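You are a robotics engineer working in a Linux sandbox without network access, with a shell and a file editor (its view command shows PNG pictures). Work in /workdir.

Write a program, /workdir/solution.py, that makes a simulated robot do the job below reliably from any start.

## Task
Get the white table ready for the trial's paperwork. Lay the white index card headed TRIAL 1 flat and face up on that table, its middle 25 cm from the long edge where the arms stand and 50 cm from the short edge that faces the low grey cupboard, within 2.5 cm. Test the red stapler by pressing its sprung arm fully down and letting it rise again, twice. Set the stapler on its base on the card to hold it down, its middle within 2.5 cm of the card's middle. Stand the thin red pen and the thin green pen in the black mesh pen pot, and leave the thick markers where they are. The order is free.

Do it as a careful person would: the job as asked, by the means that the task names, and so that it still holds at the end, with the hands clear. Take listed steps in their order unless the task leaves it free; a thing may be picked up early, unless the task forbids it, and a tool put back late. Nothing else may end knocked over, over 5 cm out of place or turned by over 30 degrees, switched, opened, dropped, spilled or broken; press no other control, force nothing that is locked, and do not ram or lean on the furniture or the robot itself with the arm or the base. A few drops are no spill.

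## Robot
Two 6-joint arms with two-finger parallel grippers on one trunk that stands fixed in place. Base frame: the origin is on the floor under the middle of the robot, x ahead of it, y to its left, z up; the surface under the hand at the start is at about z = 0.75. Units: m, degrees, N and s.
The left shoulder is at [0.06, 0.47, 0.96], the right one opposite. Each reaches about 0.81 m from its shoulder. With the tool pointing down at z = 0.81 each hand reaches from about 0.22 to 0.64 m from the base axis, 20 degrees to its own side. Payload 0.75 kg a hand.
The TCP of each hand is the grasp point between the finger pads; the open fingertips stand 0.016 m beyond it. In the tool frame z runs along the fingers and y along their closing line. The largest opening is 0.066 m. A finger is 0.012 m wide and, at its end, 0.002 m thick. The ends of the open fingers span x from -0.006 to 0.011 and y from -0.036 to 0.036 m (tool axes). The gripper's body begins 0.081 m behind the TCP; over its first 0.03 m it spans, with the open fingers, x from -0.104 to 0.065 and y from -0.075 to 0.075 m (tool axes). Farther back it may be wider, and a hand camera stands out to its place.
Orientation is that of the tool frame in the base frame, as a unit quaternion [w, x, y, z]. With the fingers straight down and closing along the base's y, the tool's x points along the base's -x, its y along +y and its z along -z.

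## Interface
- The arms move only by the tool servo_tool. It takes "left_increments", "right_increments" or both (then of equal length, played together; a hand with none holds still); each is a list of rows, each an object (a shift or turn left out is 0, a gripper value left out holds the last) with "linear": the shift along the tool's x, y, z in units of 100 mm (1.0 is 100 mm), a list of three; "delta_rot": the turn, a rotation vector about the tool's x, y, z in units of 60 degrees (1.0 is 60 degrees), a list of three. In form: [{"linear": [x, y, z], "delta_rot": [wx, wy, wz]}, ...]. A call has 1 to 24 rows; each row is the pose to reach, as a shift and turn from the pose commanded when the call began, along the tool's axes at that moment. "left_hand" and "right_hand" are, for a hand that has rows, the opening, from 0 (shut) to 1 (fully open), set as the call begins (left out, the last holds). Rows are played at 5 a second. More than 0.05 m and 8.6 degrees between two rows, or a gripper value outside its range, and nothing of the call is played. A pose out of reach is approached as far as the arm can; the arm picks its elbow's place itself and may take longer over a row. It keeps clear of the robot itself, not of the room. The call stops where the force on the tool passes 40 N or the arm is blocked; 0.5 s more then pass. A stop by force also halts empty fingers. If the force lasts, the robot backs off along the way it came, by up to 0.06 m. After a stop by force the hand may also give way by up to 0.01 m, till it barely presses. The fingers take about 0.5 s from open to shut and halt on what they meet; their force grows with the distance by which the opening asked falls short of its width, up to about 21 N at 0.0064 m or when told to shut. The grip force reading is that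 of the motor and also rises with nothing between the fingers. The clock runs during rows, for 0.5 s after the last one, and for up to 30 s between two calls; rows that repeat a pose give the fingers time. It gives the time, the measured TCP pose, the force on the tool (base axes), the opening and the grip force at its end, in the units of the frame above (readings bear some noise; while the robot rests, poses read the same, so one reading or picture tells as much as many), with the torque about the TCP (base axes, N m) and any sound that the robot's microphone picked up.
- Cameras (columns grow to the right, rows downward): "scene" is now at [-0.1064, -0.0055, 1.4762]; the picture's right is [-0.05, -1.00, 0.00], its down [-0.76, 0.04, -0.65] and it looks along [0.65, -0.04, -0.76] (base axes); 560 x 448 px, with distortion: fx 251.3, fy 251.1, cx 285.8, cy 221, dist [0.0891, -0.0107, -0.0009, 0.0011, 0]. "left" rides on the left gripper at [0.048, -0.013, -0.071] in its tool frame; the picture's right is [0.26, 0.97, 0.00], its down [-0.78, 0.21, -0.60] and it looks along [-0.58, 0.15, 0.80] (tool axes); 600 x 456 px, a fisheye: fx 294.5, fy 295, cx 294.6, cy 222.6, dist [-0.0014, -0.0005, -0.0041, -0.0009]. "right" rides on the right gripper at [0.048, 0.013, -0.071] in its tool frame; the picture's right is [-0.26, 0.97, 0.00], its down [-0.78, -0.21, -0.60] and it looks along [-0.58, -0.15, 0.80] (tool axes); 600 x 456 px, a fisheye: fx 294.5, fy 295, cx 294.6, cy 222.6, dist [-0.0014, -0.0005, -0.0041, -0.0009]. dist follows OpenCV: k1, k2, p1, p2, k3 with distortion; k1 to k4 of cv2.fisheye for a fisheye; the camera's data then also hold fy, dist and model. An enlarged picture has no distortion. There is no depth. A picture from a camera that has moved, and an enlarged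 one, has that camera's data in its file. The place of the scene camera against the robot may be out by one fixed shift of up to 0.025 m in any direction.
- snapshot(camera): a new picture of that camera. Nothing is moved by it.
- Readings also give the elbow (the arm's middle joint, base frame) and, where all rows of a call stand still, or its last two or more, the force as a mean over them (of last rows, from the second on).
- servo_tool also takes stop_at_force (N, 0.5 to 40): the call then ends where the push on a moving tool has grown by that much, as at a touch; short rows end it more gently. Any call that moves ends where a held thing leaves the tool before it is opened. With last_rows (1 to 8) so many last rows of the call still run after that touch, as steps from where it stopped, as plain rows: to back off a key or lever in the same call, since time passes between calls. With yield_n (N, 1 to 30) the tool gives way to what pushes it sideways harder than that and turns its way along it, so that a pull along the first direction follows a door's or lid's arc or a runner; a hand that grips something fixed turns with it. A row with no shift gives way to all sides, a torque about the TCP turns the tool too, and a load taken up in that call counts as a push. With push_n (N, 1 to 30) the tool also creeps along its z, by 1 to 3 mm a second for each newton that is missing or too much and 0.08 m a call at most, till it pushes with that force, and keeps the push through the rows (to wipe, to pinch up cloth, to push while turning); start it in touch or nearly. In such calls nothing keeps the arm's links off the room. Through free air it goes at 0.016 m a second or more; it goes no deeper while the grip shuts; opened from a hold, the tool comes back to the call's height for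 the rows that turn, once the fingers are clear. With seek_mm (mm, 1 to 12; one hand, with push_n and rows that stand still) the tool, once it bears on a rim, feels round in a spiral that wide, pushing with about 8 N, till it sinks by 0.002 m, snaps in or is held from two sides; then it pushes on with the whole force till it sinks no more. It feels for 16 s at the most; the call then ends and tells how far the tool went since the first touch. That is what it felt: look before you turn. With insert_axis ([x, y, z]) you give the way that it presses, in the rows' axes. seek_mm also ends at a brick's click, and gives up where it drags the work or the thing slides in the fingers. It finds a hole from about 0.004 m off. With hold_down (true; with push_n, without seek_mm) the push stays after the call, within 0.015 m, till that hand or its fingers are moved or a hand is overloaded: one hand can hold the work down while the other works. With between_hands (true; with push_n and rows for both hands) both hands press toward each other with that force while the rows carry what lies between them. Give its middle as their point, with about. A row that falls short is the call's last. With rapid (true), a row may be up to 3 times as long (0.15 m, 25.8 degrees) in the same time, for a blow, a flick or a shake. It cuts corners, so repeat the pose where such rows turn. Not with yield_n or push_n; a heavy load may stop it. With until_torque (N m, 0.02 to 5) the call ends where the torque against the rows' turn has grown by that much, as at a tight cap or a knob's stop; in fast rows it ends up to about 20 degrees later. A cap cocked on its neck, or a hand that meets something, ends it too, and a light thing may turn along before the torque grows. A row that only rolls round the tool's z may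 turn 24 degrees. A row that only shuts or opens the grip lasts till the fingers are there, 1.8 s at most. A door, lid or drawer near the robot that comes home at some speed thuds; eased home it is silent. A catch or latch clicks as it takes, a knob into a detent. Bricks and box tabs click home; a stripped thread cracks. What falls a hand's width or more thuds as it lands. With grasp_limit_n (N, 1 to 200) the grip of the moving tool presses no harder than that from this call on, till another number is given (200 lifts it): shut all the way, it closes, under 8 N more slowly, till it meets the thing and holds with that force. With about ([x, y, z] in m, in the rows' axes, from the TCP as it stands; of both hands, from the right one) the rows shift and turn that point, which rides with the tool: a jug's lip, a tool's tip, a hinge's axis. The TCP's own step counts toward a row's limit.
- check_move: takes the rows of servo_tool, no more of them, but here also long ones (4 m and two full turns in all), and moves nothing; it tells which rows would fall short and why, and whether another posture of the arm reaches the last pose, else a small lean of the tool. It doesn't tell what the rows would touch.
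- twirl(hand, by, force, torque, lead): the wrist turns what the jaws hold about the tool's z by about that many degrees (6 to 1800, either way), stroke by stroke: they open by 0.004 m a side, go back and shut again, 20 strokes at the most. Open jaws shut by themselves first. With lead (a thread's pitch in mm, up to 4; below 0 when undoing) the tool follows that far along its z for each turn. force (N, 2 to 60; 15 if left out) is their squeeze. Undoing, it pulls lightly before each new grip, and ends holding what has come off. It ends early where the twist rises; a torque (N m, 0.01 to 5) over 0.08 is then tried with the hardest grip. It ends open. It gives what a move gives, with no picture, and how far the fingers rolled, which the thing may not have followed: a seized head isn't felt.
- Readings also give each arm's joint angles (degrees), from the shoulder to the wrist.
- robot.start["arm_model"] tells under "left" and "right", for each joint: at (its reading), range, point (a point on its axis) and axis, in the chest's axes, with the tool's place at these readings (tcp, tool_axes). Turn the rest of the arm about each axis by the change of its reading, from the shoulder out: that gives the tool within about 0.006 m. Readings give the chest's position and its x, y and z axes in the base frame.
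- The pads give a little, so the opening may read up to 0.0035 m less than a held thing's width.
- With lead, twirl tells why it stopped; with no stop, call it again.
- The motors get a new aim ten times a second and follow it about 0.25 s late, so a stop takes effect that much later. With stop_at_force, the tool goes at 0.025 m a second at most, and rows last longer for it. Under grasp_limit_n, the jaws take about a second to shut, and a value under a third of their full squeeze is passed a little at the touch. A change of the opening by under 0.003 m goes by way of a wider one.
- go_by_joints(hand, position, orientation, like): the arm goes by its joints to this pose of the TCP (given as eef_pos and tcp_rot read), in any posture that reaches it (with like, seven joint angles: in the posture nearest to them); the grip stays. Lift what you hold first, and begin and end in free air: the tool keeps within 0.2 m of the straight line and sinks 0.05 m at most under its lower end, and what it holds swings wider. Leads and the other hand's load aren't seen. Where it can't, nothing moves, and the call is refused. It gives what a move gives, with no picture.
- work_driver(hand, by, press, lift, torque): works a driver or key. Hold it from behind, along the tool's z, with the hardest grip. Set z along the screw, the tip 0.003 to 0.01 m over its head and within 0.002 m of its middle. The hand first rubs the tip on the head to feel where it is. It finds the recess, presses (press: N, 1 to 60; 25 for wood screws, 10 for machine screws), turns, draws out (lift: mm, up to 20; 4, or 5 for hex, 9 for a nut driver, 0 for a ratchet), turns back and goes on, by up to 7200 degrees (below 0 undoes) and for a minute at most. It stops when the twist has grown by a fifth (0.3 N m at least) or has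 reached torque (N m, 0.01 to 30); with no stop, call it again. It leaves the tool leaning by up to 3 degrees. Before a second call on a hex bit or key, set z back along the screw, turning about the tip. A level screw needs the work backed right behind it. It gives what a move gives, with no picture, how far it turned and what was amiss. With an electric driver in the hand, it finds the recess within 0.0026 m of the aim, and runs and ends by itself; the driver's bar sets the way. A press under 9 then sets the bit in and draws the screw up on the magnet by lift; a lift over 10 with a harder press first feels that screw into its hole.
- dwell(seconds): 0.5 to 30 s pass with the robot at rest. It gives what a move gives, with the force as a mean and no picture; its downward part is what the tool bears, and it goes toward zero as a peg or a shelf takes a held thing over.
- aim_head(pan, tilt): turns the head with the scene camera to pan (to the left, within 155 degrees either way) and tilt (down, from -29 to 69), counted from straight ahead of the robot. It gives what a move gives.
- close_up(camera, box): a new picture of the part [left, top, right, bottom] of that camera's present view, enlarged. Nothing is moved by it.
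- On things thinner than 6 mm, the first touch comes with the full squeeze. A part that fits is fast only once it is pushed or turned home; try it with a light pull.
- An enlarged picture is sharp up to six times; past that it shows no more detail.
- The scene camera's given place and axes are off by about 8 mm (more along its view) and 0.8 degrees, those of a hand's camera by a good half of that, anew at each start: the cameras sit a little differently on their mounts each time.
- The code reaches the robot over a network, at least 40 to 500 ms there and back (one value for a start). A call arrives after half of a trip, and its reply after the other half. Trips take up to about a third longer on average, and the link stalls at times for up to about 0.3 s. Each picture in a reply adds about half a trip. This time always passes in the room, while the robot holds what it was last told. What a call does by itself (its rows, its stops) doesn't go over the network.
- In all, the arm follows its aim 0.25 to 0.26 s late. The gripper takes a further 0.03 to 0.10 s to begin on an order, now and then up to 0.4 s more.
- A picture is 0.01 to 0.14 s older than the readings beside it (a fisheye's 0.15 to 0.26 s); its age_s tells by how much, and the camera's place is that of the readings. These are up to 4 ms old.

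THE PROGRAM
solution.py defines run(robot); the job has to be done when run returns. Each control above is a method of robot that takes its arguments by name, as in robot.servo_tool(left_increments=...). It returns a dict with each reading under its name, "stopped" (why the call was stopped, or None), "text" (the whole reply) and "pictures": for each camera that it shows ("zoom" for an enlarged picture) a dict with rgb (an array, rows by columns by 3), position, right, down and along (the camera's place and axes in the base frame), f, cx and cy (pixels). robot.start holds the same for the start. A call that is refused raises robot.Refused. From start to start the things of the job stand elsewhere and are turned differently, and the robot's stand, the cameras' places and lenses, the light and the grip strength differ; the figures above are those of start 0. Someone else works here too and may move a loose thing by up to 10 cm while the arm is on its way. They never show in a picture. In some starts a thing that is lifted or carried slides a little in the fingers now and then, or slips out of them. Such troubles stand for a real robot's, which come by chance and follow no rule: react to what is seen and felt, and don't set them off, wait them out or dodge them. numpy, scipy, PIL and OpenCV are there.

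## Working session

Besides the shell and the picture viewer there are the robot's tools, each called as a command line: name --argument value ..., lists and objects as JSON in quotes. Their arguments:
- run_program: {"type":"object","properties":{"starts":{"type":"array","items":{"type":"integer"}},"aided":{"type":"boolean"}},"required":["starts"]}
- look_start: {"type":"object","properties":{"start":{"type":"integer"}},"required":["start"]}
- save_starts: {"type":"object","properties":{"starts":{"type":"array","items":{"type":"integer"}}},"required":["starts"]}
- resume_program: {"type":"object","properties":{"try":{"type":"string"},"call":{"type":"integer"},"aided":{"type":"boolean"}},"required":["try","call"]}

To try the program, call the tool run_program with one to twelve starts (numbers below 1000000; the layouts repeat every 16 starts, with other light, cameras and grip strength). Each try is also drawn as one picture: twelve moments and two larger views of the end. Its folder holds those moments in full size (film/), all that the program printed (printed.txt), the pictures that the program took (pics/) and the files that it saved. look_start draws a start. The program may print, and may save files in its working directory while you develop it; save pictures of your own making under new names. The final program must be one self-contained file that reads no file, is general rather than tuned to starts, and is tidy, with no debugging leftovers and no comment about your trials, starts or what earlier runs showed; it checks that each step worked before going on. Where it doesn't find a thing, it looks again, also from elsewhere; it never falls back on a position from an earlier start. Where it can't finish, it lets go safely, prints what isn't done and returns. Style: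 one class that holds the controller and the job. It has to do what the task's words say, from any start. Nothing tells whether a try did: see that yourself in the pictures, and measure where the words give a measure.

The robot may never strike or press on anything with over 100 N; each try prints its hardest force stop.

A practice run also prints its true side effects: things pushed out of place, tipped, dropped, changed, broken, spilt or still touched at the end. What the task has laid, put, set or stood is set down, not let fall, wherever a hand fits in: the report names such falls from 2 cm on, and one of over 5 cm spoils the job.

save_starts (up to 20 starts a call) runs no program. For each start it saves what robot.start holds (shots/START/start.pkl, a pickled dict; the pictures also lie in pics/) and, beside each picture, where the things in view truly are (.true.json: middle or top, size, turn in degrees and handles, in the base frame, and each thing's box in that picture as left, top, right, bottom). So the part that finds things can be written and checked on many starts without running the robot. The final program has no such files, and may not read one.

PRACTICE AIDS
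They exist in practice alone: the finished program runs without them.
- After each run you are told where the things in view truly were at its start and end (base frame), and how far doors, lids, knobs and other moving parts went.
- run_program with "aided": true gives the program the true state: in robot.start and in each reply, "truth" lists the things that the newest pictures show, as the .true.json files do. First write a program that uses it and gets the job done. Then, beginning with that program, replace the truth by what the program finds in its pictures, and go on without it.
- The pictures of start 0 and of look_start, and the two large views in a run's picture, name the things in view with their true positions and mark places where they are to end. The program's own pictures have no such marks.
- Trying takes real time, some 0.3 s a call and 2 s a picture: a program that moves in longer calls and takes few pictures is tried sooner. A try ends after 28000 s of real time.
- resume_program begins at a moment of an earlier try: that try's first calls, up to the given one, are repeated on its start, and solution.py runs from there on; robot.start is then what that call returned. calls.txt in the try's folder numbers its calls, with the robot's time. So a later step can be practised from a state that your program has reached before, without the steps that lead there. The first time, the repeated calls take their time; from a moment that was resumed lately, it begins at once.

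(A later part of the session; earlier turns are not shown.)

```bash
cd /workdir && cat src/c_see.py
```

```text
    # ------------------------------------------------------------------ pictures and charts

    def view(self, picture, camera):
        """A picture with the table scaled to white, and its camera as calibrated."""
        rgb = picture["rgb"].astype(np.float32)
        pixels = rgb[::3, ::3].reshape(-1, 3)
        paleness = pixels.min(1)
        white = np.median(pixels[paleness >= 0.68 * np.percentile(paleness, 95)], axis=0)
        axes = np.array([picture["right"], picture["down"], picture["along"]], float).T
        error = self.head_error if camera == "scene" else np.zeros(6)
        return Record(rgb=rgb / np.maximum(white, 1), eye=picture["position"] + error[:3],
                      axes=axes @ Rotation.from_rotvec(error[3:]).as_matrix(),
                      focal=np.array([picture["f"], picture.get("fy", picture["f"])]),
                      centre=np.array([picture["cx"], picture["cy"]]),
                      dist=picture.get("dist", np.zeros(5)), fisheye=picture.get("model") == "fisheye")

    def snapshot(self, camera):
        return self.robot.snapshot(camera=camera)["pictures"][camera]

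    def aim_head(self, pan, tilt):
        self.reading = self.robot.aim_head(pan=pan, tilt=tilt)
        self.overview = self.snapshot("scene")

    def zoom(self, points):
        """An enlarged picture from the head that holds these points."""
        pixels = project(self.view(self.overview, "scene"), points)
        size = np.array(self.overview["rgb"].shape[1::-1]) - 1
        low = np.clip(pixels.min(0), 0, size - 40)
        high = np.clip(pixels.max(0), low + 40, size)
        return self.robot.close_up(camera="scene", box=[*low.tolist(), *high.tolist()])["pictures"]["zoom"]

    def zoom_area(self, area):
        return self.zoom(grid(area[:2], area[2:], [TABLE_Z]))

    def chart(self, pictures, camera, area):
        """Lays pictures from one eye onto the table plane and sorts the cells by colour."""
        xs, ys = np.meshgrid(np.arange(*area[:2], CELL), np.arange(*area[2:], CELL), indexing="ij")
        plane = np.stack([xs, ys, np.full_like(xs, TABLE_Z)], -1)
        rgb, seen = np.zeros(plane.shape, np.float32), np.zeros(xs.shape, bool)
        for picture in pictures:
            view = self.view(picture, camera)
            pixels = project(view, plane).astype(np.float32)
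            inside = ((pixels > 1) & (pixels < np.array(view.rgb.shape[1::-1]) - 2)).all(-1)
            smooth = blurred(view.rgb, 0.8) if view.fisheye else view.rgb
            rgb[inside] = cv2.remap(smooth, pixels, None, cv2.INTER_LINEAR)[inside]
            seen |= inside
        r, g, b = np.moveaxis(blurred(rgb, 0.7), -1, 0)
        red = (r > 1.5 * np.maximum(g, b)) & (r > g + 0.12) & (g < 1.3 * b + 0.04)
        green = (g > 1.2 * np.maximum(r, b)) & (g > r + 0.08)
        dark = seen & (np.maximum(np.maximum(r, g), b) < 0.55) & ~red & ~green
        filled = np.minimum(np.minimum(r, g), b) < 0.6
        paper = cv2.morphologyEx(blurred(rgb[..., 0], 0.8), cv2.MORPH_CLOSE, np.ones((7, 7), np.uint8))
        return Record(eye=view.eye, origin=np.array(area[::2]), seen=seen, dark=dark, filled=filled,
                      colour={"red": red, "green": green}, ink=1 - rgb[..., 0] / np.maximum(paper, 0.05),
                      solid=morph(filled, cv2.MORPH_OPEN, 7) & seen,
                      hidden=morph(dark | ~seen, cv2.MORPH_OPEN, 19))

    def hand_chart(self, hand, middle, span=0.2):
        area = (middle[0] - span, middle[0] + span, middle[1] - span, middle[1] + span)
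        return self.chart([self.snapshot(hand)], hand, area)

    # ------------------------------------------------------------------ finding things

    @staticmethod
    def best_of(candidates, least_score):
        good = [thing for thing in candidates if thing.score >= least_score]
        return max(good, key=lambda thing: thing.score, default=None)

    def find_pen(self, chart, colour):
        """A thin pen lying on the table: a coloured barrel, then a black sleeve toward its point."""
        paint, pot, found = chart.colour[colour], self.things["pot"], []
        if colour in self.put_in and pot is not None:
            paint = paint & ~self.outline(cells_of(chart, pot.at + POT_WITH_PENS), paint.shape)
        along = np.arange(-0.085, 0.085, CELL)
        barrel = (along > PEN_BARREL[0]) & (along < PEN_BARREL[1])
        sleeve = (along > PEN_SLEEVE[0]) & (along < PEN_SLEEVE[1])
        for cells in blobs(morph(paint, cv2.MORPH_CLOSE, 9), 150, 2000):
            points = points_of(chart, cells, TABLE_Z + PEN_RADIUS)
            middle, axis = main_axis(points)
            if np.std((points - middle) @ np.cross(UP, axis)) > 0.006:
                continue
            body = points_of(chart, np.argwhere((paint | chart.dark) & ~chart.hidden), middle[2])
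            for _ in range(2):
                near = (abs((body - middle) @ np.cross(UP, axis)) < 0.010) & (apart(body, middle) < 0.09)
                if near.sum() > 100:
                    middle, axis = main_axis(body[near])
            for way in (axis, -axis):
                line = middle + np.arange(-0.15, 0.15, CELL)[:, None] * way
                strip = line + np.array([-0.003, 0, 0.003])[:, None, None] * np.cross(UP, way)
                painted = sample(chart, paint, strip).max(0)
                black = sample(chart, chart.dark & ~chart.hidden, line) * (1 - painted)
                bare = sample(chart, ~chart.filled, line)
                fit = (np.correlate(painted, 2.0 * barrel - 1) + np.correlate(black, 1.0 * sleeve)
                       - np.correlate(bare, 1.0 * (barrel | sleeve)))
                best = int(np.median(np.flatnonzero(fit > fit.max() - 1)))
                found.append(Record(at=at_height(line[best + len(along) // 2], TABLE_Z), yaw=bearing(way),
                                    score=fit.max() / np.sum(barrel | sleeve)))
        return self.best_of(found, 0.5)

    @staticmethod
    def paint_of(view, colour):
        """How surely each pixel has a pen's colour, also in the shade of the mesh."""
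        r, g, b = np.moveaxis(blurred(view.rgb, 2), -1, 0)
        excess = (r - np.maximum(g, b)) / 2.5 if colour == "red" else g - np.maximum(r, b)
        return np.clip((excess / (r + g + b + 0.2) - 0.02) / 0.025, 0, 1)

    @staticmethod
    def along_pens(view, layer, ends, ways, reaches, aside=0.0):
        """A layer's mean over a stretch of each of many pens, given by their upper ends and directions."""
        across = np.cross(ways, ends - view.eye)
        starts = ends + aside * across / np.linalg.norm(across, axis=1, keepdims=True)
        pixels = project(view, starts[:, None] + np.linspace(*reaches, 14)[:, None] * ways[:, None])
        return map_coordinates(layer, [pixels[..., 1], pixels[..., 0]], order=1).mean(1)

    def find_standing_pen(self, view, colour, pot):
        """A pen with its foot on the pot's floor that leans on the rim, either end up."""
        paint, inner = self.paint_of(view, colour), POT_RADIUS - PEN_RADIUS - 0.002
        feet = [radius * heading(yaw) + POT_FLOOR * UP for radius in (0.008, 0.02, inner) for yaw in range(0, 360, 15)]
        rims = [radius * heading(yaw) + POT_HEIGHT * UP for radius in (0.02, inner) for yaw in range(0, 360, 6)]
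        feet, rims = np.swapaxes(pot.at + np.array(list(product(feet, rims))), 0, 1)
        ups = (rims - feet) / np.linalg.norm(rims - feet, axis=1, keepdims=True)
        middles, found = feet + ups * PEN_LENGTH / 2, []
        shown = np.linalg.norm(np.cross(ups, pot.at - view.eye), axis=1) / np.linalg.norm(pot.at - view.eye)
        for ways in (ups, -ups):
            fit = np.mean([self.along_pens(view, paint, middles, ways, PEN_BARREL, aside) for aside in (-0.003, 0, 0.003)], 0)
            best = np.argmax(shown * (fit - min(fit.max() / 2, 0.35)))
            found.append(Record(line=np.linspace(feet[best], 2 * middles[best] - feet[best], 20), score=fit[best]))
        return self.best_of(found, 0.1)

    def find_hanging_pen(self, colour, pose, foot, point_down):
        """Where the foot of the pen in the fingers is, since it may have slid or swivelled.

        Where the hand hides it, this is the given place at which it should be.
        """
        view = self.view(self.zoom(foot + grid((-0.07, 0.07), (-0.09, 0.09), (0, PEN_LENGTH))), "scene")
        paint, dark = self.paint_of(view, colour), blurred(view.rgb.max(-1) < 0.45, 2)
        grip, closing = tips_of(pose), pose[1][:, 1]
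        down = (foot - grip) / np.linalg.norm(foot - grip)
        errors = np.array(list(product(np.arange(-0.008, 0.009, 0.002), np.arange(-0.03, 0.031, 0.003),
                                       np.arange(-0.5, 0.51, 0.025), np.arange(-0.05, 0.06, 0.025))))
        downs = down + errors[:, 2:] @ [np.cross(closing, down), closing]
        downs /= np.linalg.norm(downs, axis=1, keepdims=True)
        middles = grip + errors[:, :1] * heading(bearing(grip - view.eye) + 90) + (PEN_GRIP + errors[:, 1:2]) * downs
        ways, lower_end = (downs, PEN_SLEEVE[1]) if point_down else (-downs, -PEN_BARREL[0])
        fit = (self.along_pens(view, blurred(paint, 3), middles, ways, PEN_BARREL)
               + 0.5 * self.along_pens(view, blurred(dark * (1 - paint), 3), middles, ways, PEN_SLEEVE)
               - 0.2 * self.along_pens(view, np.maximum(dark, paint), middles, downs, (lower_end, lower_end + 0.014)))
        best = np.argmax(fit - np.minimum(0.01 * (errors / [0.004, 0.008, 0.1, 0.03]) ** 2, 0.15).sum(1))
        self.hang = fit[best], errors[best], middles[best], downs[best]
        if fit[best] > 1.0:
            return middles[best] + downs[best] * PEN_LENGTH / 2
        likely = (abs(errors[:, 1:3]) < (0.002, 0.11)).all(1)
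        hidden = self.along_pens(view, np.maximum(dark, paint), middles[likely], downs[likely], (0.02, 0.05)).max() > 0.6
        return foot if hidden else None

    def find_pot(self, chart):
        """A dark round floor with a dark ring straight above it and a mouth that lets light through."""
        covered = chart.dark | chart.colour["red"] | chart.colour["green"]
        dark = blurred(covered & ~morph(covered & ~chart.dark, cv2.MORPH_OPEN, 25), 1.0)
        circle = np.array([heading(angle) for angle in range(0, 360, 8)])

        def likeness(place):
            foot = at_height(place, TABLE_Z)
            near = circle @ (chart.eye - foot) > 0

            def ring(radius, height):
                return sample(chart, dark, foot + circle * radius + height * UP)
            rim = ring(POT_RADIUS - 0.002, POT_HEIGHT - 0.002)
            floor = ring(POT_RADIUS - 0.005, POT_FLOOR).mean() - ring(POT_RADIUS + 0.005, 0)[near].mean()
            beside_rim = ring(POT_RADIUS + 0.005, POT_HEIGHT) + ring(POT_RADIUS - 0.012, POT_HEIGHT)
            return (floor + 2 * rim.mean() - beside_rim[~near].mean()) / 3

        found = []
        for cells in blobs(morph(morph(dark > 0.5, cv2.MORPH_CLOSE, 9), cv2.MORPH_ERODE, 55), 20, 20000):
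            guesses = points_of(chart, cells[(cells % 3 == 0).all(1) | (len(cells) < 150)], TABLE_Z + POT_FLOOR)
            place, score = climb(likeness, max(guesses, key=likeness)[:2], [0.0007, 0.0007])
            found.append(Record(at=at_height(place, TABLE_Z), yaw=0.0, score=score))
        return self.best_of(found, 0.55)

    def find_stapler(self, chart):
        """Fits the outlines of the red arm and the black base of a stapler that stands upright."""
        found = []
        for cells in blobs(morph(chart.colour["red"], cv2.MORPH_OPEN, 19), 1500, 20000):
            low = np.maximum(cells.min(0) - 90, 0)
            window = tuple(slice(a, b) for a, b in zip(low, cells.max(0) + 90))
            red, dark, bare = chart.colour["red"][window], chart.dark[window], ~chart.filled[window]
            own = np.zeros_like(red)
            own[tuple((cells - low).T)] = True

            def likeness(pose):
                guess = Record(at=at_height(pose, TABLE_Z), yaw=pose[2])
                arm, base = (self.outline(cells_of(chart, placed(guess, part)) - low, red.shape)
                             for part in (STAPLER_ARM, STAPLER_BASE))
                base &= ~arm
                misses = np.sum(arm & ~red) + np.sum(own & ~arm) + np.sum(base & bare)
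                return 1 - (misses + 0.3 * np.sum(base & ~dark)) / max(arm.sum(), 1)

            middle, axis = main_axis(points_of(chart, cells, TABLE_Z + STAPLER_ARM[:, 2].mean()))
            for yaw in (bearing(axis), bearing(-axis)):
                pose, score = climb(likeness, [*middle[:2], yaw], [0.0007, 0.0007, 0.7])
                found.append(Record(at=at_height(pose, TABLE_Z), yaw=pose[2], score=score))
        return self.best_of(found, 0.65)

    @staticmethod
    def outline(cells, shape):
        mask = np.zeros(shape, np.uint8)
        hull = cv2.convexHull(np.round(np.clip(cells[:, ::-1], -4000, 4000) * 16).astype(np.int32))
        return cv2.fillConvexPoly(mask, hull, 1, shift=4) > 0

    def find_card(self, chart):
        """The card by its five ruled lines and its heading; a part of it may be covered."""
        open_view = ~morph(chart.solid | ~chart.seen, cv2.MORPH_DILATE, 5)
        ink = np.clip(chart.ink, -0.12, 0.12) / 0.12 * open_view
        across = np.arange(-0.066, 0.0661, 0.003)
        rows = np.r_[CARD_RULES, CARD_RULES[0] + 0.0084]
        lines = grid(rows, across, [0.002])
        ruled = (lines[:, 0] < CARD_RULES[0] + 0.001) & (abs(lines[:, 1]) < 0.0555)
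        title = grid(np.arange(-0.025, -0.016, 0.002), np.arange(-0.03, 0.031, 0.002), [0.002])
        gap = np.array([0.003, 0, 0])
        soft, bold = blurred(ink, 0.7), blurred((chart.ink > 0.35) & open_view, 2)

        def likeness(pose):
            card = Record(at=at_height(pose, TABLE_Z), yaw=pose[2])
            on, before, after = sample(chart, soft, placed(card, [lines, lines - gap, lines + gap]))
            ridge = np.clip((on - np.maximum(before, after)) / 0.2, 0, 1)
            shown = sample(chart, open_view, placed(card, lines))
            rules = np.sum((ridge - 0.4 * shown)[ruled]) - 0.4 * np.sum(ridge[~ruled])
            spots = placed(card, title)
            lettered = np.mean(np.minimum(5 * sample(chart, bold, spots), 1) - 0.5 * sample(chart, open_view, spots))
            return rules / (0.6 * ruled.sum()) + 0.4 * lettered

        known, found = self.last_card, []
        guesses = [] if known is None else [[*known.at[:2], known.yaw]]
        shifts = grid(0.0084 * np.arange(-4, 5) - CARD_RULES[2], np.arange(-0.048, 0.049, 0.008), [0])
        for (middle, yaw), end in product(self.ruled_patches(chart, ink), (0, 180)):
            nearby = [[*(middle + about_z(yaw + end) @ shift)[:2], yaw + end] for shift in shifts]
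            guesses += sorted(nearby, key=likeness)[-3:]
        for guess in guesses:
            pose, score = climb(likeness, guess, [0.0004, 0.0004, 0.4])
            found.append(Record(at=at_height(pose, TABLE_Z), yaw=wrapped(pose[2]), score=score))
        return self.best_of(found, 0.2)

    @staticmethod
    def ruled_patches(chart, ink):
        """The places and directions that look most like lines at the card's spacing."""
        xs, ys = np.mgrid[-24:25, -24:25].astype(np.float32)
        strength, direction = np.zeros_like(ink), np.zeros(ink.shape)
        for yaw in range(0, 180, 4):
            c, s = heading(yaw)[:2]
            ridge = (1 - ((c * xs + s * ys) / 1.3) ** 2) * np.exp(-((c * xs + s * ys) / 1.3) ** 2 / 2)
            lined = cv2.filter2D(ink, -1, ridge * (np.hypot(xs, ys) < 18))
            to_next_line = np.array([[1, 0, -8.4 * s], [0, 1, -8.4 * c]])
            lined = np.minimum(lined, cv2.warpAffine(lined, to_next_line, ink.shape[::-1]))
            direction[lined > strength] = yaw
            strength = np.maximum(strength, lined)
        patches = []
        for _ in range(5):
            cell = np.unravel_index(strength.argmax(), strength.shape)
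            patches.append((points_of(chart, cell, TABLE_Z + 0.002), direction[cell]))
            cv2.circle(strength, (int(cell[1]), int(cell[0])), 45, 0, -1)
        return patches

    @staticmethod
    def find_edge(chart, inward, span):
        """The straight edge at which the white top begins, going along chart axis inward."""
        white = np.moveaxis(morph(~chart.filled, cv2.MORPH_OPEN, 5), inward, 1)
        dark = np.moveaxis(chart.filled & chart.seen, inward, 1)
        scans = np.arange(*np.round((np.array(span) - chart.origin[1 - inward]) / CELL).astype(int), 3)
        first = white[scans].argmax(1)
        cells = np.c_[scans, first - 0.5][(first > 3) & dark[scans, first - 3]]
        if len(cells) < 40:
            return None
        points = points_of(chart, cells if inward else cells[:, ::-1], TABLE_Z)
        fits = []
        for a, b in product(points[:len(points) // 2:4], points[len(points) // 2::4]):
            fits.append(abs(np.cross(points - a, b - a)[:, 2]) < 0.0015 * apart(a, b))
        straight = max(fits, key=np.sum)
        if straight.sum() < 40:
            return None
        middle, axis = main_axis(points[straight])
        return Record(at=middle, yaw=bearing(axis * np.sign(axis[1 - inward])))

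    def find_shut_tips(self, view, place, axes):
        """The pixel of the point of the shut fingers in a picture from the head."""
        dark = (view.rgb.max(-1) < 0.55).astype(np.float32)
        wedge = TIP_CORNER + np.array([[0, 0, 0], [0.004, 0.014, -0.028], [0.004, -0.014, -0.028]])
        tip, *roots = project(view, place + wedge @ axes.T)
        back = np.mean(roots, 0) - tip
        size = int(0.8 * np.linalg.norm(back))
        shape = self.outline((np.array([tip, *roots]) - tip + size)[:, ::-1], (2 * size + 1,) * 2)
        misfit = cv2.matchTemplate(dark, shape.astype(np.float32), cv2.TM_SQDIFF) / shape.sum()
        least, _, corner, _ = cv2.minMaxLoc(misfit)
        pixels = np.argwhere(dark > 0)[:, ::-1]
        pixels = pixels[apart(pixels, np.add(corner, size)) < 0.35 * size]
        if least > 0.6 or len(pixels) == 0:
            return None
        depth = pixels @ back / np.linalg.norm(back)
        return pixels[depth < depth.min() + 1].mean(0)

    @staticmethod
    def find_open_tips(view, shut_view, place, axes, shift):
        """The pixels of both open fingertips, given how far the shut ones appeared from their reading."""
        dark, behind = (blurred(each.rgb, 1).max(-1) < limit for each, limit in ((view, 0.55), (shut_view, 0.6)))
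        pixels, found = np.argwhere(dark & ~morph(behind, cv2.MORPH_DILATE, 3))[:, ::-1], []
        tips = project(view, place + OPEN_CORNERS @ axes.T)
        roots = project(view, place + (OPEN_CORNERS * [1, 1.2, 1] - 0.03 * UP) @ axes.T)
        for tip, root in zip(tips + shift, roots + shift):
            near = pixels[apart(pixels, tip) < 0.16 * apart(*tips)]
            ahead = (near - tip) @ (tip - root) / apart(tip, root)
            if len(near) == 0 or abs(ahead.max()) > 0.1 * apart(*tips):
                return None
            found.append(near[ahead > ahead.max() - 1.5].mean(0))
            if (apart(np.argwhere(behind)[:, ::-1], found[-1]) < 6).any():
                return None
        return np.array(found)
```

```bash
cd /workdir && cat src/d_cal.py src/e_plan.py
```

```text
    # ------------------------------------------------------------------ calibration and survey

    def calibrate(self):
        """Fits the cameras to the fingertips and finds the card's place from the table's edges."""
        self.swing("right", PARKED)
        self.swing("left", LEANING_FORWARD)
        self.aim_head(65, 42)
        side_pictures = [self.overview, self.zoom_area((0.0, 0.35, 0.3, 1.3))]
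        self.swing("left", PARKED)
        self.aim_head(0, 52)
        table_picture = self.zoom_area((0.2, 1.2, -0.62, 0.3))
        sightings = []
        for hand in HANDS:
            sightings += self.show_fingertips(hand)
            self.swing(hand, PARKED)
        self.fit_head_and_arms(sightings, table_picture)
        self.locate_goal(table_picture, side_pictures)

    def show_fingertips(self, hand):
        """Shows the fingers to the head camera in many postures, against the bare table."""
        backdrop, sightings = self.view(self.overview, "scene"), []
        bare = cv2.distanceTransform((backdrop.rgb.max(-1) > 0.6).astype(np.uint8), cv2.DIST_L2, 3)
        for x, y, yaw, lean in SHOWING_POSES:
            spots = grid(x + np.array([0, -0.03, 0.03]), SIDE[hand] * (y + np.array([0, -0.03, 0.03, -0.07, 0.07, -0.11])),
                         [TRAVEL_Z - 0.02 + 0.0012 * lean])
            room = map_coordinates(bare, project(backdrop, spots).T[::-1], order=0)
            along = tool_axes(SIDE[hand] * yaw, lean)[:, 2]
            for spot in spots[np.argsort(-np.minimum(room, 14 if lean else 22), kind="stable")]:
                across = np.cross(spot - backdrop.eye, along)
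                across /= np.linalg.norm(across)
                _, joints = self.strain(hand, [tips_at(spot, np.c_[np.cross(across, along), across, along])])
                if joints is not None:
                    self.swing(hand, joints)
                    sightings += self.sight_fingertips(hand, also_open=lean == 0)
                    break
        return sightings

    def sight_fingertips(self, hand, also_open):
        """The shut fingers tell where the tool is, the open ones how it is turned about its axis."""
        self.grip(hand, 0.0)
        place, axes = self.read_pose(hand)
        seen = partial(Record, hand=hand, read=(place, axes), joints=self.read_joints(hand))
        frame = place + grid((-0.1, 0.1), (-0.1, 0.1), [0]) @ self.view(self.overview, "scene").axes.T
        view = self.view(self.zoom(frame), "scene")
        pixel = self.find_shut_tips(view, place, axes)
        if pixel is None:
            return []
        sightings = [seen(view=view, corners=TIP_CORNER[None], pixels=pixel[None], weights=np.eye(2) / 0.0012)]
        if also_open:
            self.grip(hand, FULL_OPENING)
            shift = pixel - project(view, place + axes @ TIP_CORNER)
            pixels = self.find_open_tips(self.view(self.zoom(frame), "scene"), view, place, axes, shift)
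            if pixels is not None:
                normal = heading(bearing(pixels[1] - pixels[0]) + 90)[:2]
                sightings.append(seen(view=view, corners=OPEN_CORNERS, pixels=pixels,
                                      weights=np.r_[normal, -normal][None] / 0.0008))
        return sightings

    def front_and_short_edge(self, picture):
        chart = self.chart([picture], "scene", (0.1, 1.0, -0.72, 0.4))
        edges = self.find_edge(chart, 0, (-0.4, 0.35)), self.find_edge(chart, 1, (0.27, 0.85))
        if None in edges:
            raise RuntimeError("the table's edges are not in view")
        return edges

    def fit_head_and_arms(self, sightings, table_picture):
        """The errors of head camera and arms, from the fingertips and the table's square corner."""
        plain = self.view(table_picture, "scene")
        ends = [edge.at + heading(edge.yaw) * way for edge in self.front_and_short_edge(table_picture)
                for way in (-0.25, 0.25)]
        rays = (ends - plain.eye) @ plain.axes
        spread = np.r_[np.repeat([0.014, 0.009], 3), np.tile([1, 0.8, 0.8, 3, 2, 5, 0.007, 0.005, 0.003], 2)]

        def misfits(guess):
            camera, *arms = np.split(guess * spread, [6, 15])
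            tilt, errors, rows = Rotation.from_rotvec(camera[3:]).as_matrix(), dict(zip(HANDS, arms)), list(guess)
            for seen in sightings:
                place, axes = true_pose(seen.hand, seen.read, seen.joints, errors[seen.hand])
                local = (place + seen.corners @ axes.T - seen.view.eye - camera[:3]) @ seen.view.axes @ tilt
                misses = local[:, :2] - local[:, 2:] * (seen.pixels - seen.view.centre) / seen.view.focal
                rows += list(seen.weights @ misses.ravel())
            for hand in HANDS:  # with the fingers down, the readings are good to some millimetres
                read = pose_of(hand, REACHING_DOWN)
                rows += list((true_pose(hand, read, REACHING_DOWN, errors[hand])[0] - read[0]) / [0.005, 0.005, 0.003])
            sights = rays @ (plain.axes @ tilt).T
            a, b, c, d = sights / -sights[:, 2:]
            return rows + [wrapped(bearing(b - a) - bearing(d - c) - 90) / 0.1]

        fit = least_squares(misfits, np.zeros(len(spread)), loss="soft_l1", f_scale=2).x
        fit = least_squares(misfits, fit, loss="cauchy", f_scale=3)
        self.residuals = fit.fun[24:]
        self.head_error, *arms = np.split(fit.x * spread, [6, 15])
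        self.arm_error = dict(zip(HANDS, arms))

    def locate_goal(self, table_picture, side_pictures):
        """The deck may cover the long edge in front, so that is taken from beside the robot."""
        front, short = self.front_and_short_edge(table_picture)
        chart = self.chart(side_pictures, "scene", (0.0, 0.4, -0.1, 1.15))
        front_again, long = self.find_edge(chart, 0, (0.0, 0.5)), self.find_edge(chart, 0, (0.65, 1.1))
        if None in (front_again, long):
            raise RuntimeError("the table's long edge is not in view")
        across = heading(front_again.yaw - 90)
        if (front_again.at - long.at) @ across > 0.008:  # the line in front is the deck's edge, higher up
            for edge, eye in ((front, self.view(table_picture, "scene").eye), (front_again, chart.eye)):
                edge.at = edge.at + (eye - edge.at) * (DECK_Z - TABLE_Z) / (eye[2] - TABLE_Z)
        covered = (front_again.at - long.at) @ across
        inward, leftward = heading(short.yaw), heading(short.yaw + 90)
        corner = short.at + inward * ((front.at - short.at) @ inward - covered)
        self.goal = corner + FROM_LONG_EDGE * inward + FROM_SHORT_EDGE * leftward

    def find(self, name, chart):
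        if name in PEN_COLOURS:
            return self.find_pen(chart, name)
        return {"pot": self.find_pot, "stapler": self.find_stapler, "card": self.find_card}[name](chart)

    def survey(self):
        """Charts the table with both arms out of the way."""
        for hand in HANDS:
            self.park(hand)
        self.overview = self.snapshot("scene")
        tiles = [self.zoom_area((0.19, 0.75, *span)) for span in ((-0.5, -0.05), (0.15, 0.62), (-0.18, 0.28))]
        self.table = self.chart([self.overview, *tiles], "scene", WORK_AREA)
        for name in ("pot", "stapler", "card", *PEN_COLOURS):
            self.things[name] = self.find(name, self.table)
        self.last_card = self.things["card"] or self.last_card
        self.mark_clutter(self.table)
        self.look_into_pot()

    def look_into_pot(self):
        """Of a pen that was let go in the pot little has to show, since the other one may hide it."""
        pot, self.standing = self.things["pot"], {}
        missing = {colour for colour in PEN_COLOURS if self.things[colour] is None or self.things[colour].score < 0.7}
        self.put_in &= missing
        if missing and pot is not None:
            view = self.view(self.zoom(pot.at + POT_WITH_PENS), "scene")
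            for colour in missing:
                pen = self.find_standing_pen(view, colour, pot)
                if pen is not None and (colour in self.put_in or pen.score > 0.6):
                    self.standing[colour], self.things[colour] = pen, None
                    self.put_in.add(colour)

    def mark_clutter(self, chart):
        """What else stands on the table; a broad dark slab, like the scale, is flat."""
        solid, pot, stapler = chart.solid.copy(), self.things["pot"], self.things["stapler"]
        solid[:int(cells_of(chart, [DECK_X + 0.012, 0, DECK_Z])[0])] = False
        for thing, shape, other in ((pot, POT_WITH_PENS, chart.colour["red"] | chart.colour["green"]),
                                    (stapler, STAPLER_SHAPE, False)):
            if thing is not None:
                own = self.outline(cells_of(chart, placed(thing, shape)), solid.shape)
                solid &= other | ~morph(own, cv2.MORPH_DILATE, 11)
        chart.clutter = morph(morph(solid, cv2.MORPH_OPEN, 25), cv2.MORPH_DILATE, 19)
        slabs = cv2.erode(morph(chart.dark, cv2.MORPH_CLOSE, 9).astype(np.uint8), np.ones((121, 121)))
        chart.tall = chart.clutter & (cv2.dilate(slabs, np.ones((161, 161))) == 0)

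    def locate(self, name):
        """A thing as last surveyed; if the head didn't see it, the hand cameras look for it from above."""
        for (x, y), hand in product(((0.27, 0.05), (0.27, 0.3), (0.48, 0.35), (0.42, 0.15)), HANDS):
            if self.things[name] is None:
                place = np.array([x, y * SIDE[hand], TRAVEL_Z + 0.03])
                self.grip(hand, FULL_OPENING)
                self.travel(hand, postures(hand, (place, tool_axes(bearing(place - SHOULDER[hand]), -18)))[0])
                self.reading = self.robot.dwell(seconds=0.5)
                self.things[name] = self.find(name, self.hand_chart(hand, place, 0.3))
                self.park(hand)
        if self.things[name] is None:
            raise LookupError(f"the {NAMES[name]} is nowhere to be seen")
        return self.things[name]

    def glance(self, near):
        """A chart from the head camera around a place."""
        area = (near[0] - 0.17, near[0] + 0.26, near[1] - 0.2, near[1] + 0.22)
        return self.chart([self.zoom_area(area)], "scene", area)

    def confirm(self, hand, name):
        """Looks at a thing again from close by, since it may have been moved in the meantime."""
        thing = self.things[name]

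        def agrees(seen, slack):
            return seen is not None and apart(seen.at, thing.at) < slack and askew(seen.yaw, thing.yaw) < 15

        if name in self.doubted and agrees(self.doubted.pop(name), 0.005):
            return  # the last doubt came from a poor view
        if not (agrees(self.find(name, self.glance(thing.at)), 0.008)
                or agrees(self.find(name, self.hand_chart(hand, thing.at)), 0.02)):
            self.doubted[name] = thing
            raise RuntimeError(f"the {NAMES[name]} is not seen where it was")

    def check_in_place(self, name, chart=None):
        """The hand may hide a thing, but where the bare table shows in its place, it has been moved."""
        thing = self.things[name]
        chart = chart or self.glance(thing.at)
        if sample(chart, morph(chart.filled, cv2.MORPH_DILATE, 9), placed(thing, CORES[name])).mean() < 0.8:
            raise RuntimeError(f"the {NAMES[name]} has been moved")

    def follow_pot(self):
        """Looks at the pot again and tells how far it has moved."""
        pot = self.things["pot"]
        chart = self.glance(pot.at)
        self.things["pot"] = self.find("pot", chart) or pot
        self.check_in_place("pot", chart)
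        return apart(self.things["pot"].at, pot.at)

    # ------------------------------------------------------------------ planning

    @staticmethod
    def hand_shape(opening):
        """Points on the fingers and on the rest of the hand, in the tool frame."""
        fingers = [(x, side * (opening / 2 + y), FINGERTIP[2] - 0.064 * share)
                   for share in np.linspace(0, 1, 5) for x in (-0.015 * share, 0.01 + 0.02 * share)
                   for y in (0, 0.003 + 0.03 * share) for side in (-1, 1)]
        rail = grid((-0.035, 0, 0.035), np.linspace(-0.075, 0.075, 7), (-0.081, -0.11))
        block = grid(np.linspace(-0.104, 0.065, 8), (-0.035, 0, 0.035), (-0.081, -0.12))
        wrist = grid((-0.04, 0.04), (-0.04, 0.04), (-0.16, -0.2, -0.24))
        return np.vstack([fingers, rail, block, wrist, HAND_CAMERA + [0.01, 0, 0.01]])

    def is_clear(self, points, handled=None):
        """Whether points keep off the deck and all on the table but the thing that is being handled.

        A point can only be inside clutter if the chart shows clutter both behind it and below it.
        """
        points, chart, pot = points.reshape(-1, 3), self.table, self.things["pot"]
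        hits = [(points[:, :2] - self.goal[:2] + (FROM_LONG_EDGE, FROM_SHORT_EDGE) > RACK_CORNER).all(1),
                (points[:, 0] < DECK_X + 0.01) & (points[:, 2] < DECK_Z + 0.012)]
        for layer, top in ((chart.clutter, FLAT_Z), (chart.tall, CLUTTER_Z)):
            low = points[points[:, 2] < top]
            hits.append(sample(chart, layer, low) * sample(chart, layer, low * [1, 1, 0] + TABLE_Z * UP) > 0.5)
        for name, box in BOXES.items():
            if name != handled and self.things[name] is not None:
                hits.append((abs(seen_from(self.things[name], points)) < box).all(1))
        if pot is not None:
            margin = 0.004 if handled == "pot" else 0.045 if self.put_in else 0.012
            around = np.clip(0.2 * (points[:, 2] - TABLE_Z), 0.004, margin)
            hits.append((apart(points, pot.at) < POT_RADIUS + around) & (points[:, 2] < TABLE_Z + POT_HEIGHT + margin))
        return not any(hit.any() for hit in hits)

    @staticmethod
    def swept(shape, poses, step=0.02):
        path = poses[:1]
        for pose in poses[1:]:
            path += between(path[-1], pose, step, 15)
        return np.array([place + shape @ axes.T for place, axes in path])

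    @staticmethod
    def strain(hand, poses):
        """How awkward it is for the arm to follow the poses, and the posture to begin in."""
        reach = max(np.linalg.norm(wrist_of(hand, pose)) for pose in poses)
        best = np.inf, None
        if reach > WRIST_REACH:
            return best
        for track in np.stack([postures(hand, pose) for pose in poses], axis=1):
            spare = np.minimum(track - JOINT_RANGE[0], JOINT_RANGE[1] - track).min()
            straightness = abs(track[:, 4]).min()
            if spare > 0 and straightness > 10 and abs(np.diff(track, axis=0)).max(initial=0) < 120:
                cost = ((max(reach - 0.54, 0) / 0.03) ** 2 + (max(20 - spare, 0) / 20) ** 2
                        + (max(25 - straightness, 0) / 12) ** 2 + abs(track[0, [3, 5]]).sum() / 200
                        + np.ptp(track[:, 3]) / 60)
                best = min(best, (cost, track[0]), key=lambda pair: pair[0])
        return best

    @staticmethod
    def above(hand, pose, height=TRAVEL_Z):
        """The pose raised to travel height and drawn in as far as the arm needs."""
        pose = at_height(pose[0], max(height, pose[0][2])), pose[1]
        wrist = wrist_of(hand, pose)
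        excess = np.hypot(*wrist[:2]) - np.sqrt(max(0.56 ** 2 - wrist[2] ** 2, 0))
        return shifted(pose, -max(excess, 0) * heading(bearing(wrist)))

    @staticmethod
    def look_out(pose, spot, height=0.07):
        """A pose above the given one from which the hand camera sees a spot past the fingertips."""
        place, axes = shifted(pose, height * UP)
        eye, sight = place + axes @ HAND_CAMERA, axes @ about_y(-22) @ UP
        hit = eye + sight * (eye[2] - spot[2]) / max(-sight[2], 0.7)
        return place + at_height(spot - hit, 0), axes

    def hidden_share(self, hand, pose, points):
        """The share of points that hand and forearm hide from the head."""
        forearm = np.linspace(SHOULDER[hand] + wrist_of(hand, pose), SHOULDER[hand] + 0.3 * UP, 20)[:10]
        arm = np.vstack([self.swept(self.hand_shape(0.0), [pose])[0], forearm - 0.02 * UP, forearm + 0.02 * UP])
        return np.mean(apart(cells_of(self.table, arm)[:, None], cells_of(self.table, points)).min(0) < 0.025 / CELL)

    def risk(self, plan):
        """The cost of pressing down near the deck, and of being like a plan that has failed."""
        reads = [pose_of(plan.hand, read_posture(plan.hand, pose, plan.joints, self.arm_error[plan.hand]))
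                 for pose in plan.poses]
        points = self.swept(self.hand_shape(plan.opening), reads, 1.0) - 0.012 * UP
        room = np.linalg.norm(np.maximum(points[..., ::2] - GUARDED_CORNER, 0), axis=-1).min() - GUARDED_GAP
        likes = [failed for failed in self.failures if failed.hand == plan.hand
                 and apart(failed.poses[1][0], plan.poses[1][0]) < 0.02 and abs(failed.joints - plan.joints).max() < 20]
        return (max(0.015 - room, 0) / 0.008) ** 2 + 2 * len(likes)

    def cheapest(self, plans, handled):
        """The plan with the least cost, strain and risk in which the hand keeps clear."""
        best, least = None, np.inf
        for plan in sorted(plans, key=lambda plan: plan.cost):
            if plan.cost >= least:
                break
            poses = [self.above(plan.hand, plan.poses[0]), *plan.poses]
            strain, plan.joints = self.strain(plan.hand, poses)
            plan.cost += strain
            if plan.cost < least:
                plan.cost += self.risk(plan)
            if plan.cost < least:
                shape = self.hand_shape(plan.opening)
                points = np.vstack([self.swept(self.hand_shape(FULL_OPENING), poses[:2]), self.swept(shape, poses[1:])])
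                if points[:, shape[:, 2] < -0.055, 2].min() > TABLE_Z + 0.015 and self.is_clear(points, handled):
                    best, least = plan, plan.cost
        return best

    def travel(self, hand, joints):
        """Swings to a posture; where the direct way isn't clear, by way of a raised one."""
        start, shape = self.joints(hand), self.hand_shape(self.opening(hand))
        if self.held is not None:
            shape = np.vstack([shape, self.held.shape])
        for lift, bend in ((0, 0), (-8, 0), (-16, 8), (-30, 20), (-45, 30)):
            middle = np.clip((start + joints) / 2 + [0, lift, bend, 0, 0, 0], *JOINT_RANGE)
            way = np.vstack([np.linspace(start, middle, 8)[1:], np.linspace(middle, joints, 8)[:-1]])
            if self.is_clear(self.swept(shape, [pose_of(hand, posture) for posture in way], 0.02) - 0.02 * UP):
                break
        if lift:
            self.swing(hand, middle)
        self.swing(hand, joints)

    def rise(self, hand, height=TRAVEL_Z):
        pose = self.pose(hand)
        if pose[0][2] < height - 0.02:
            self.move(hand, [self.above(hand, pose, height)], 0.03)

    def park(self, hand):
        if abs(self.joints(hand) - PARKED)[:3].max() > 10:
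            self.rise(hand)
            self.travel(hand, PARKED)
```

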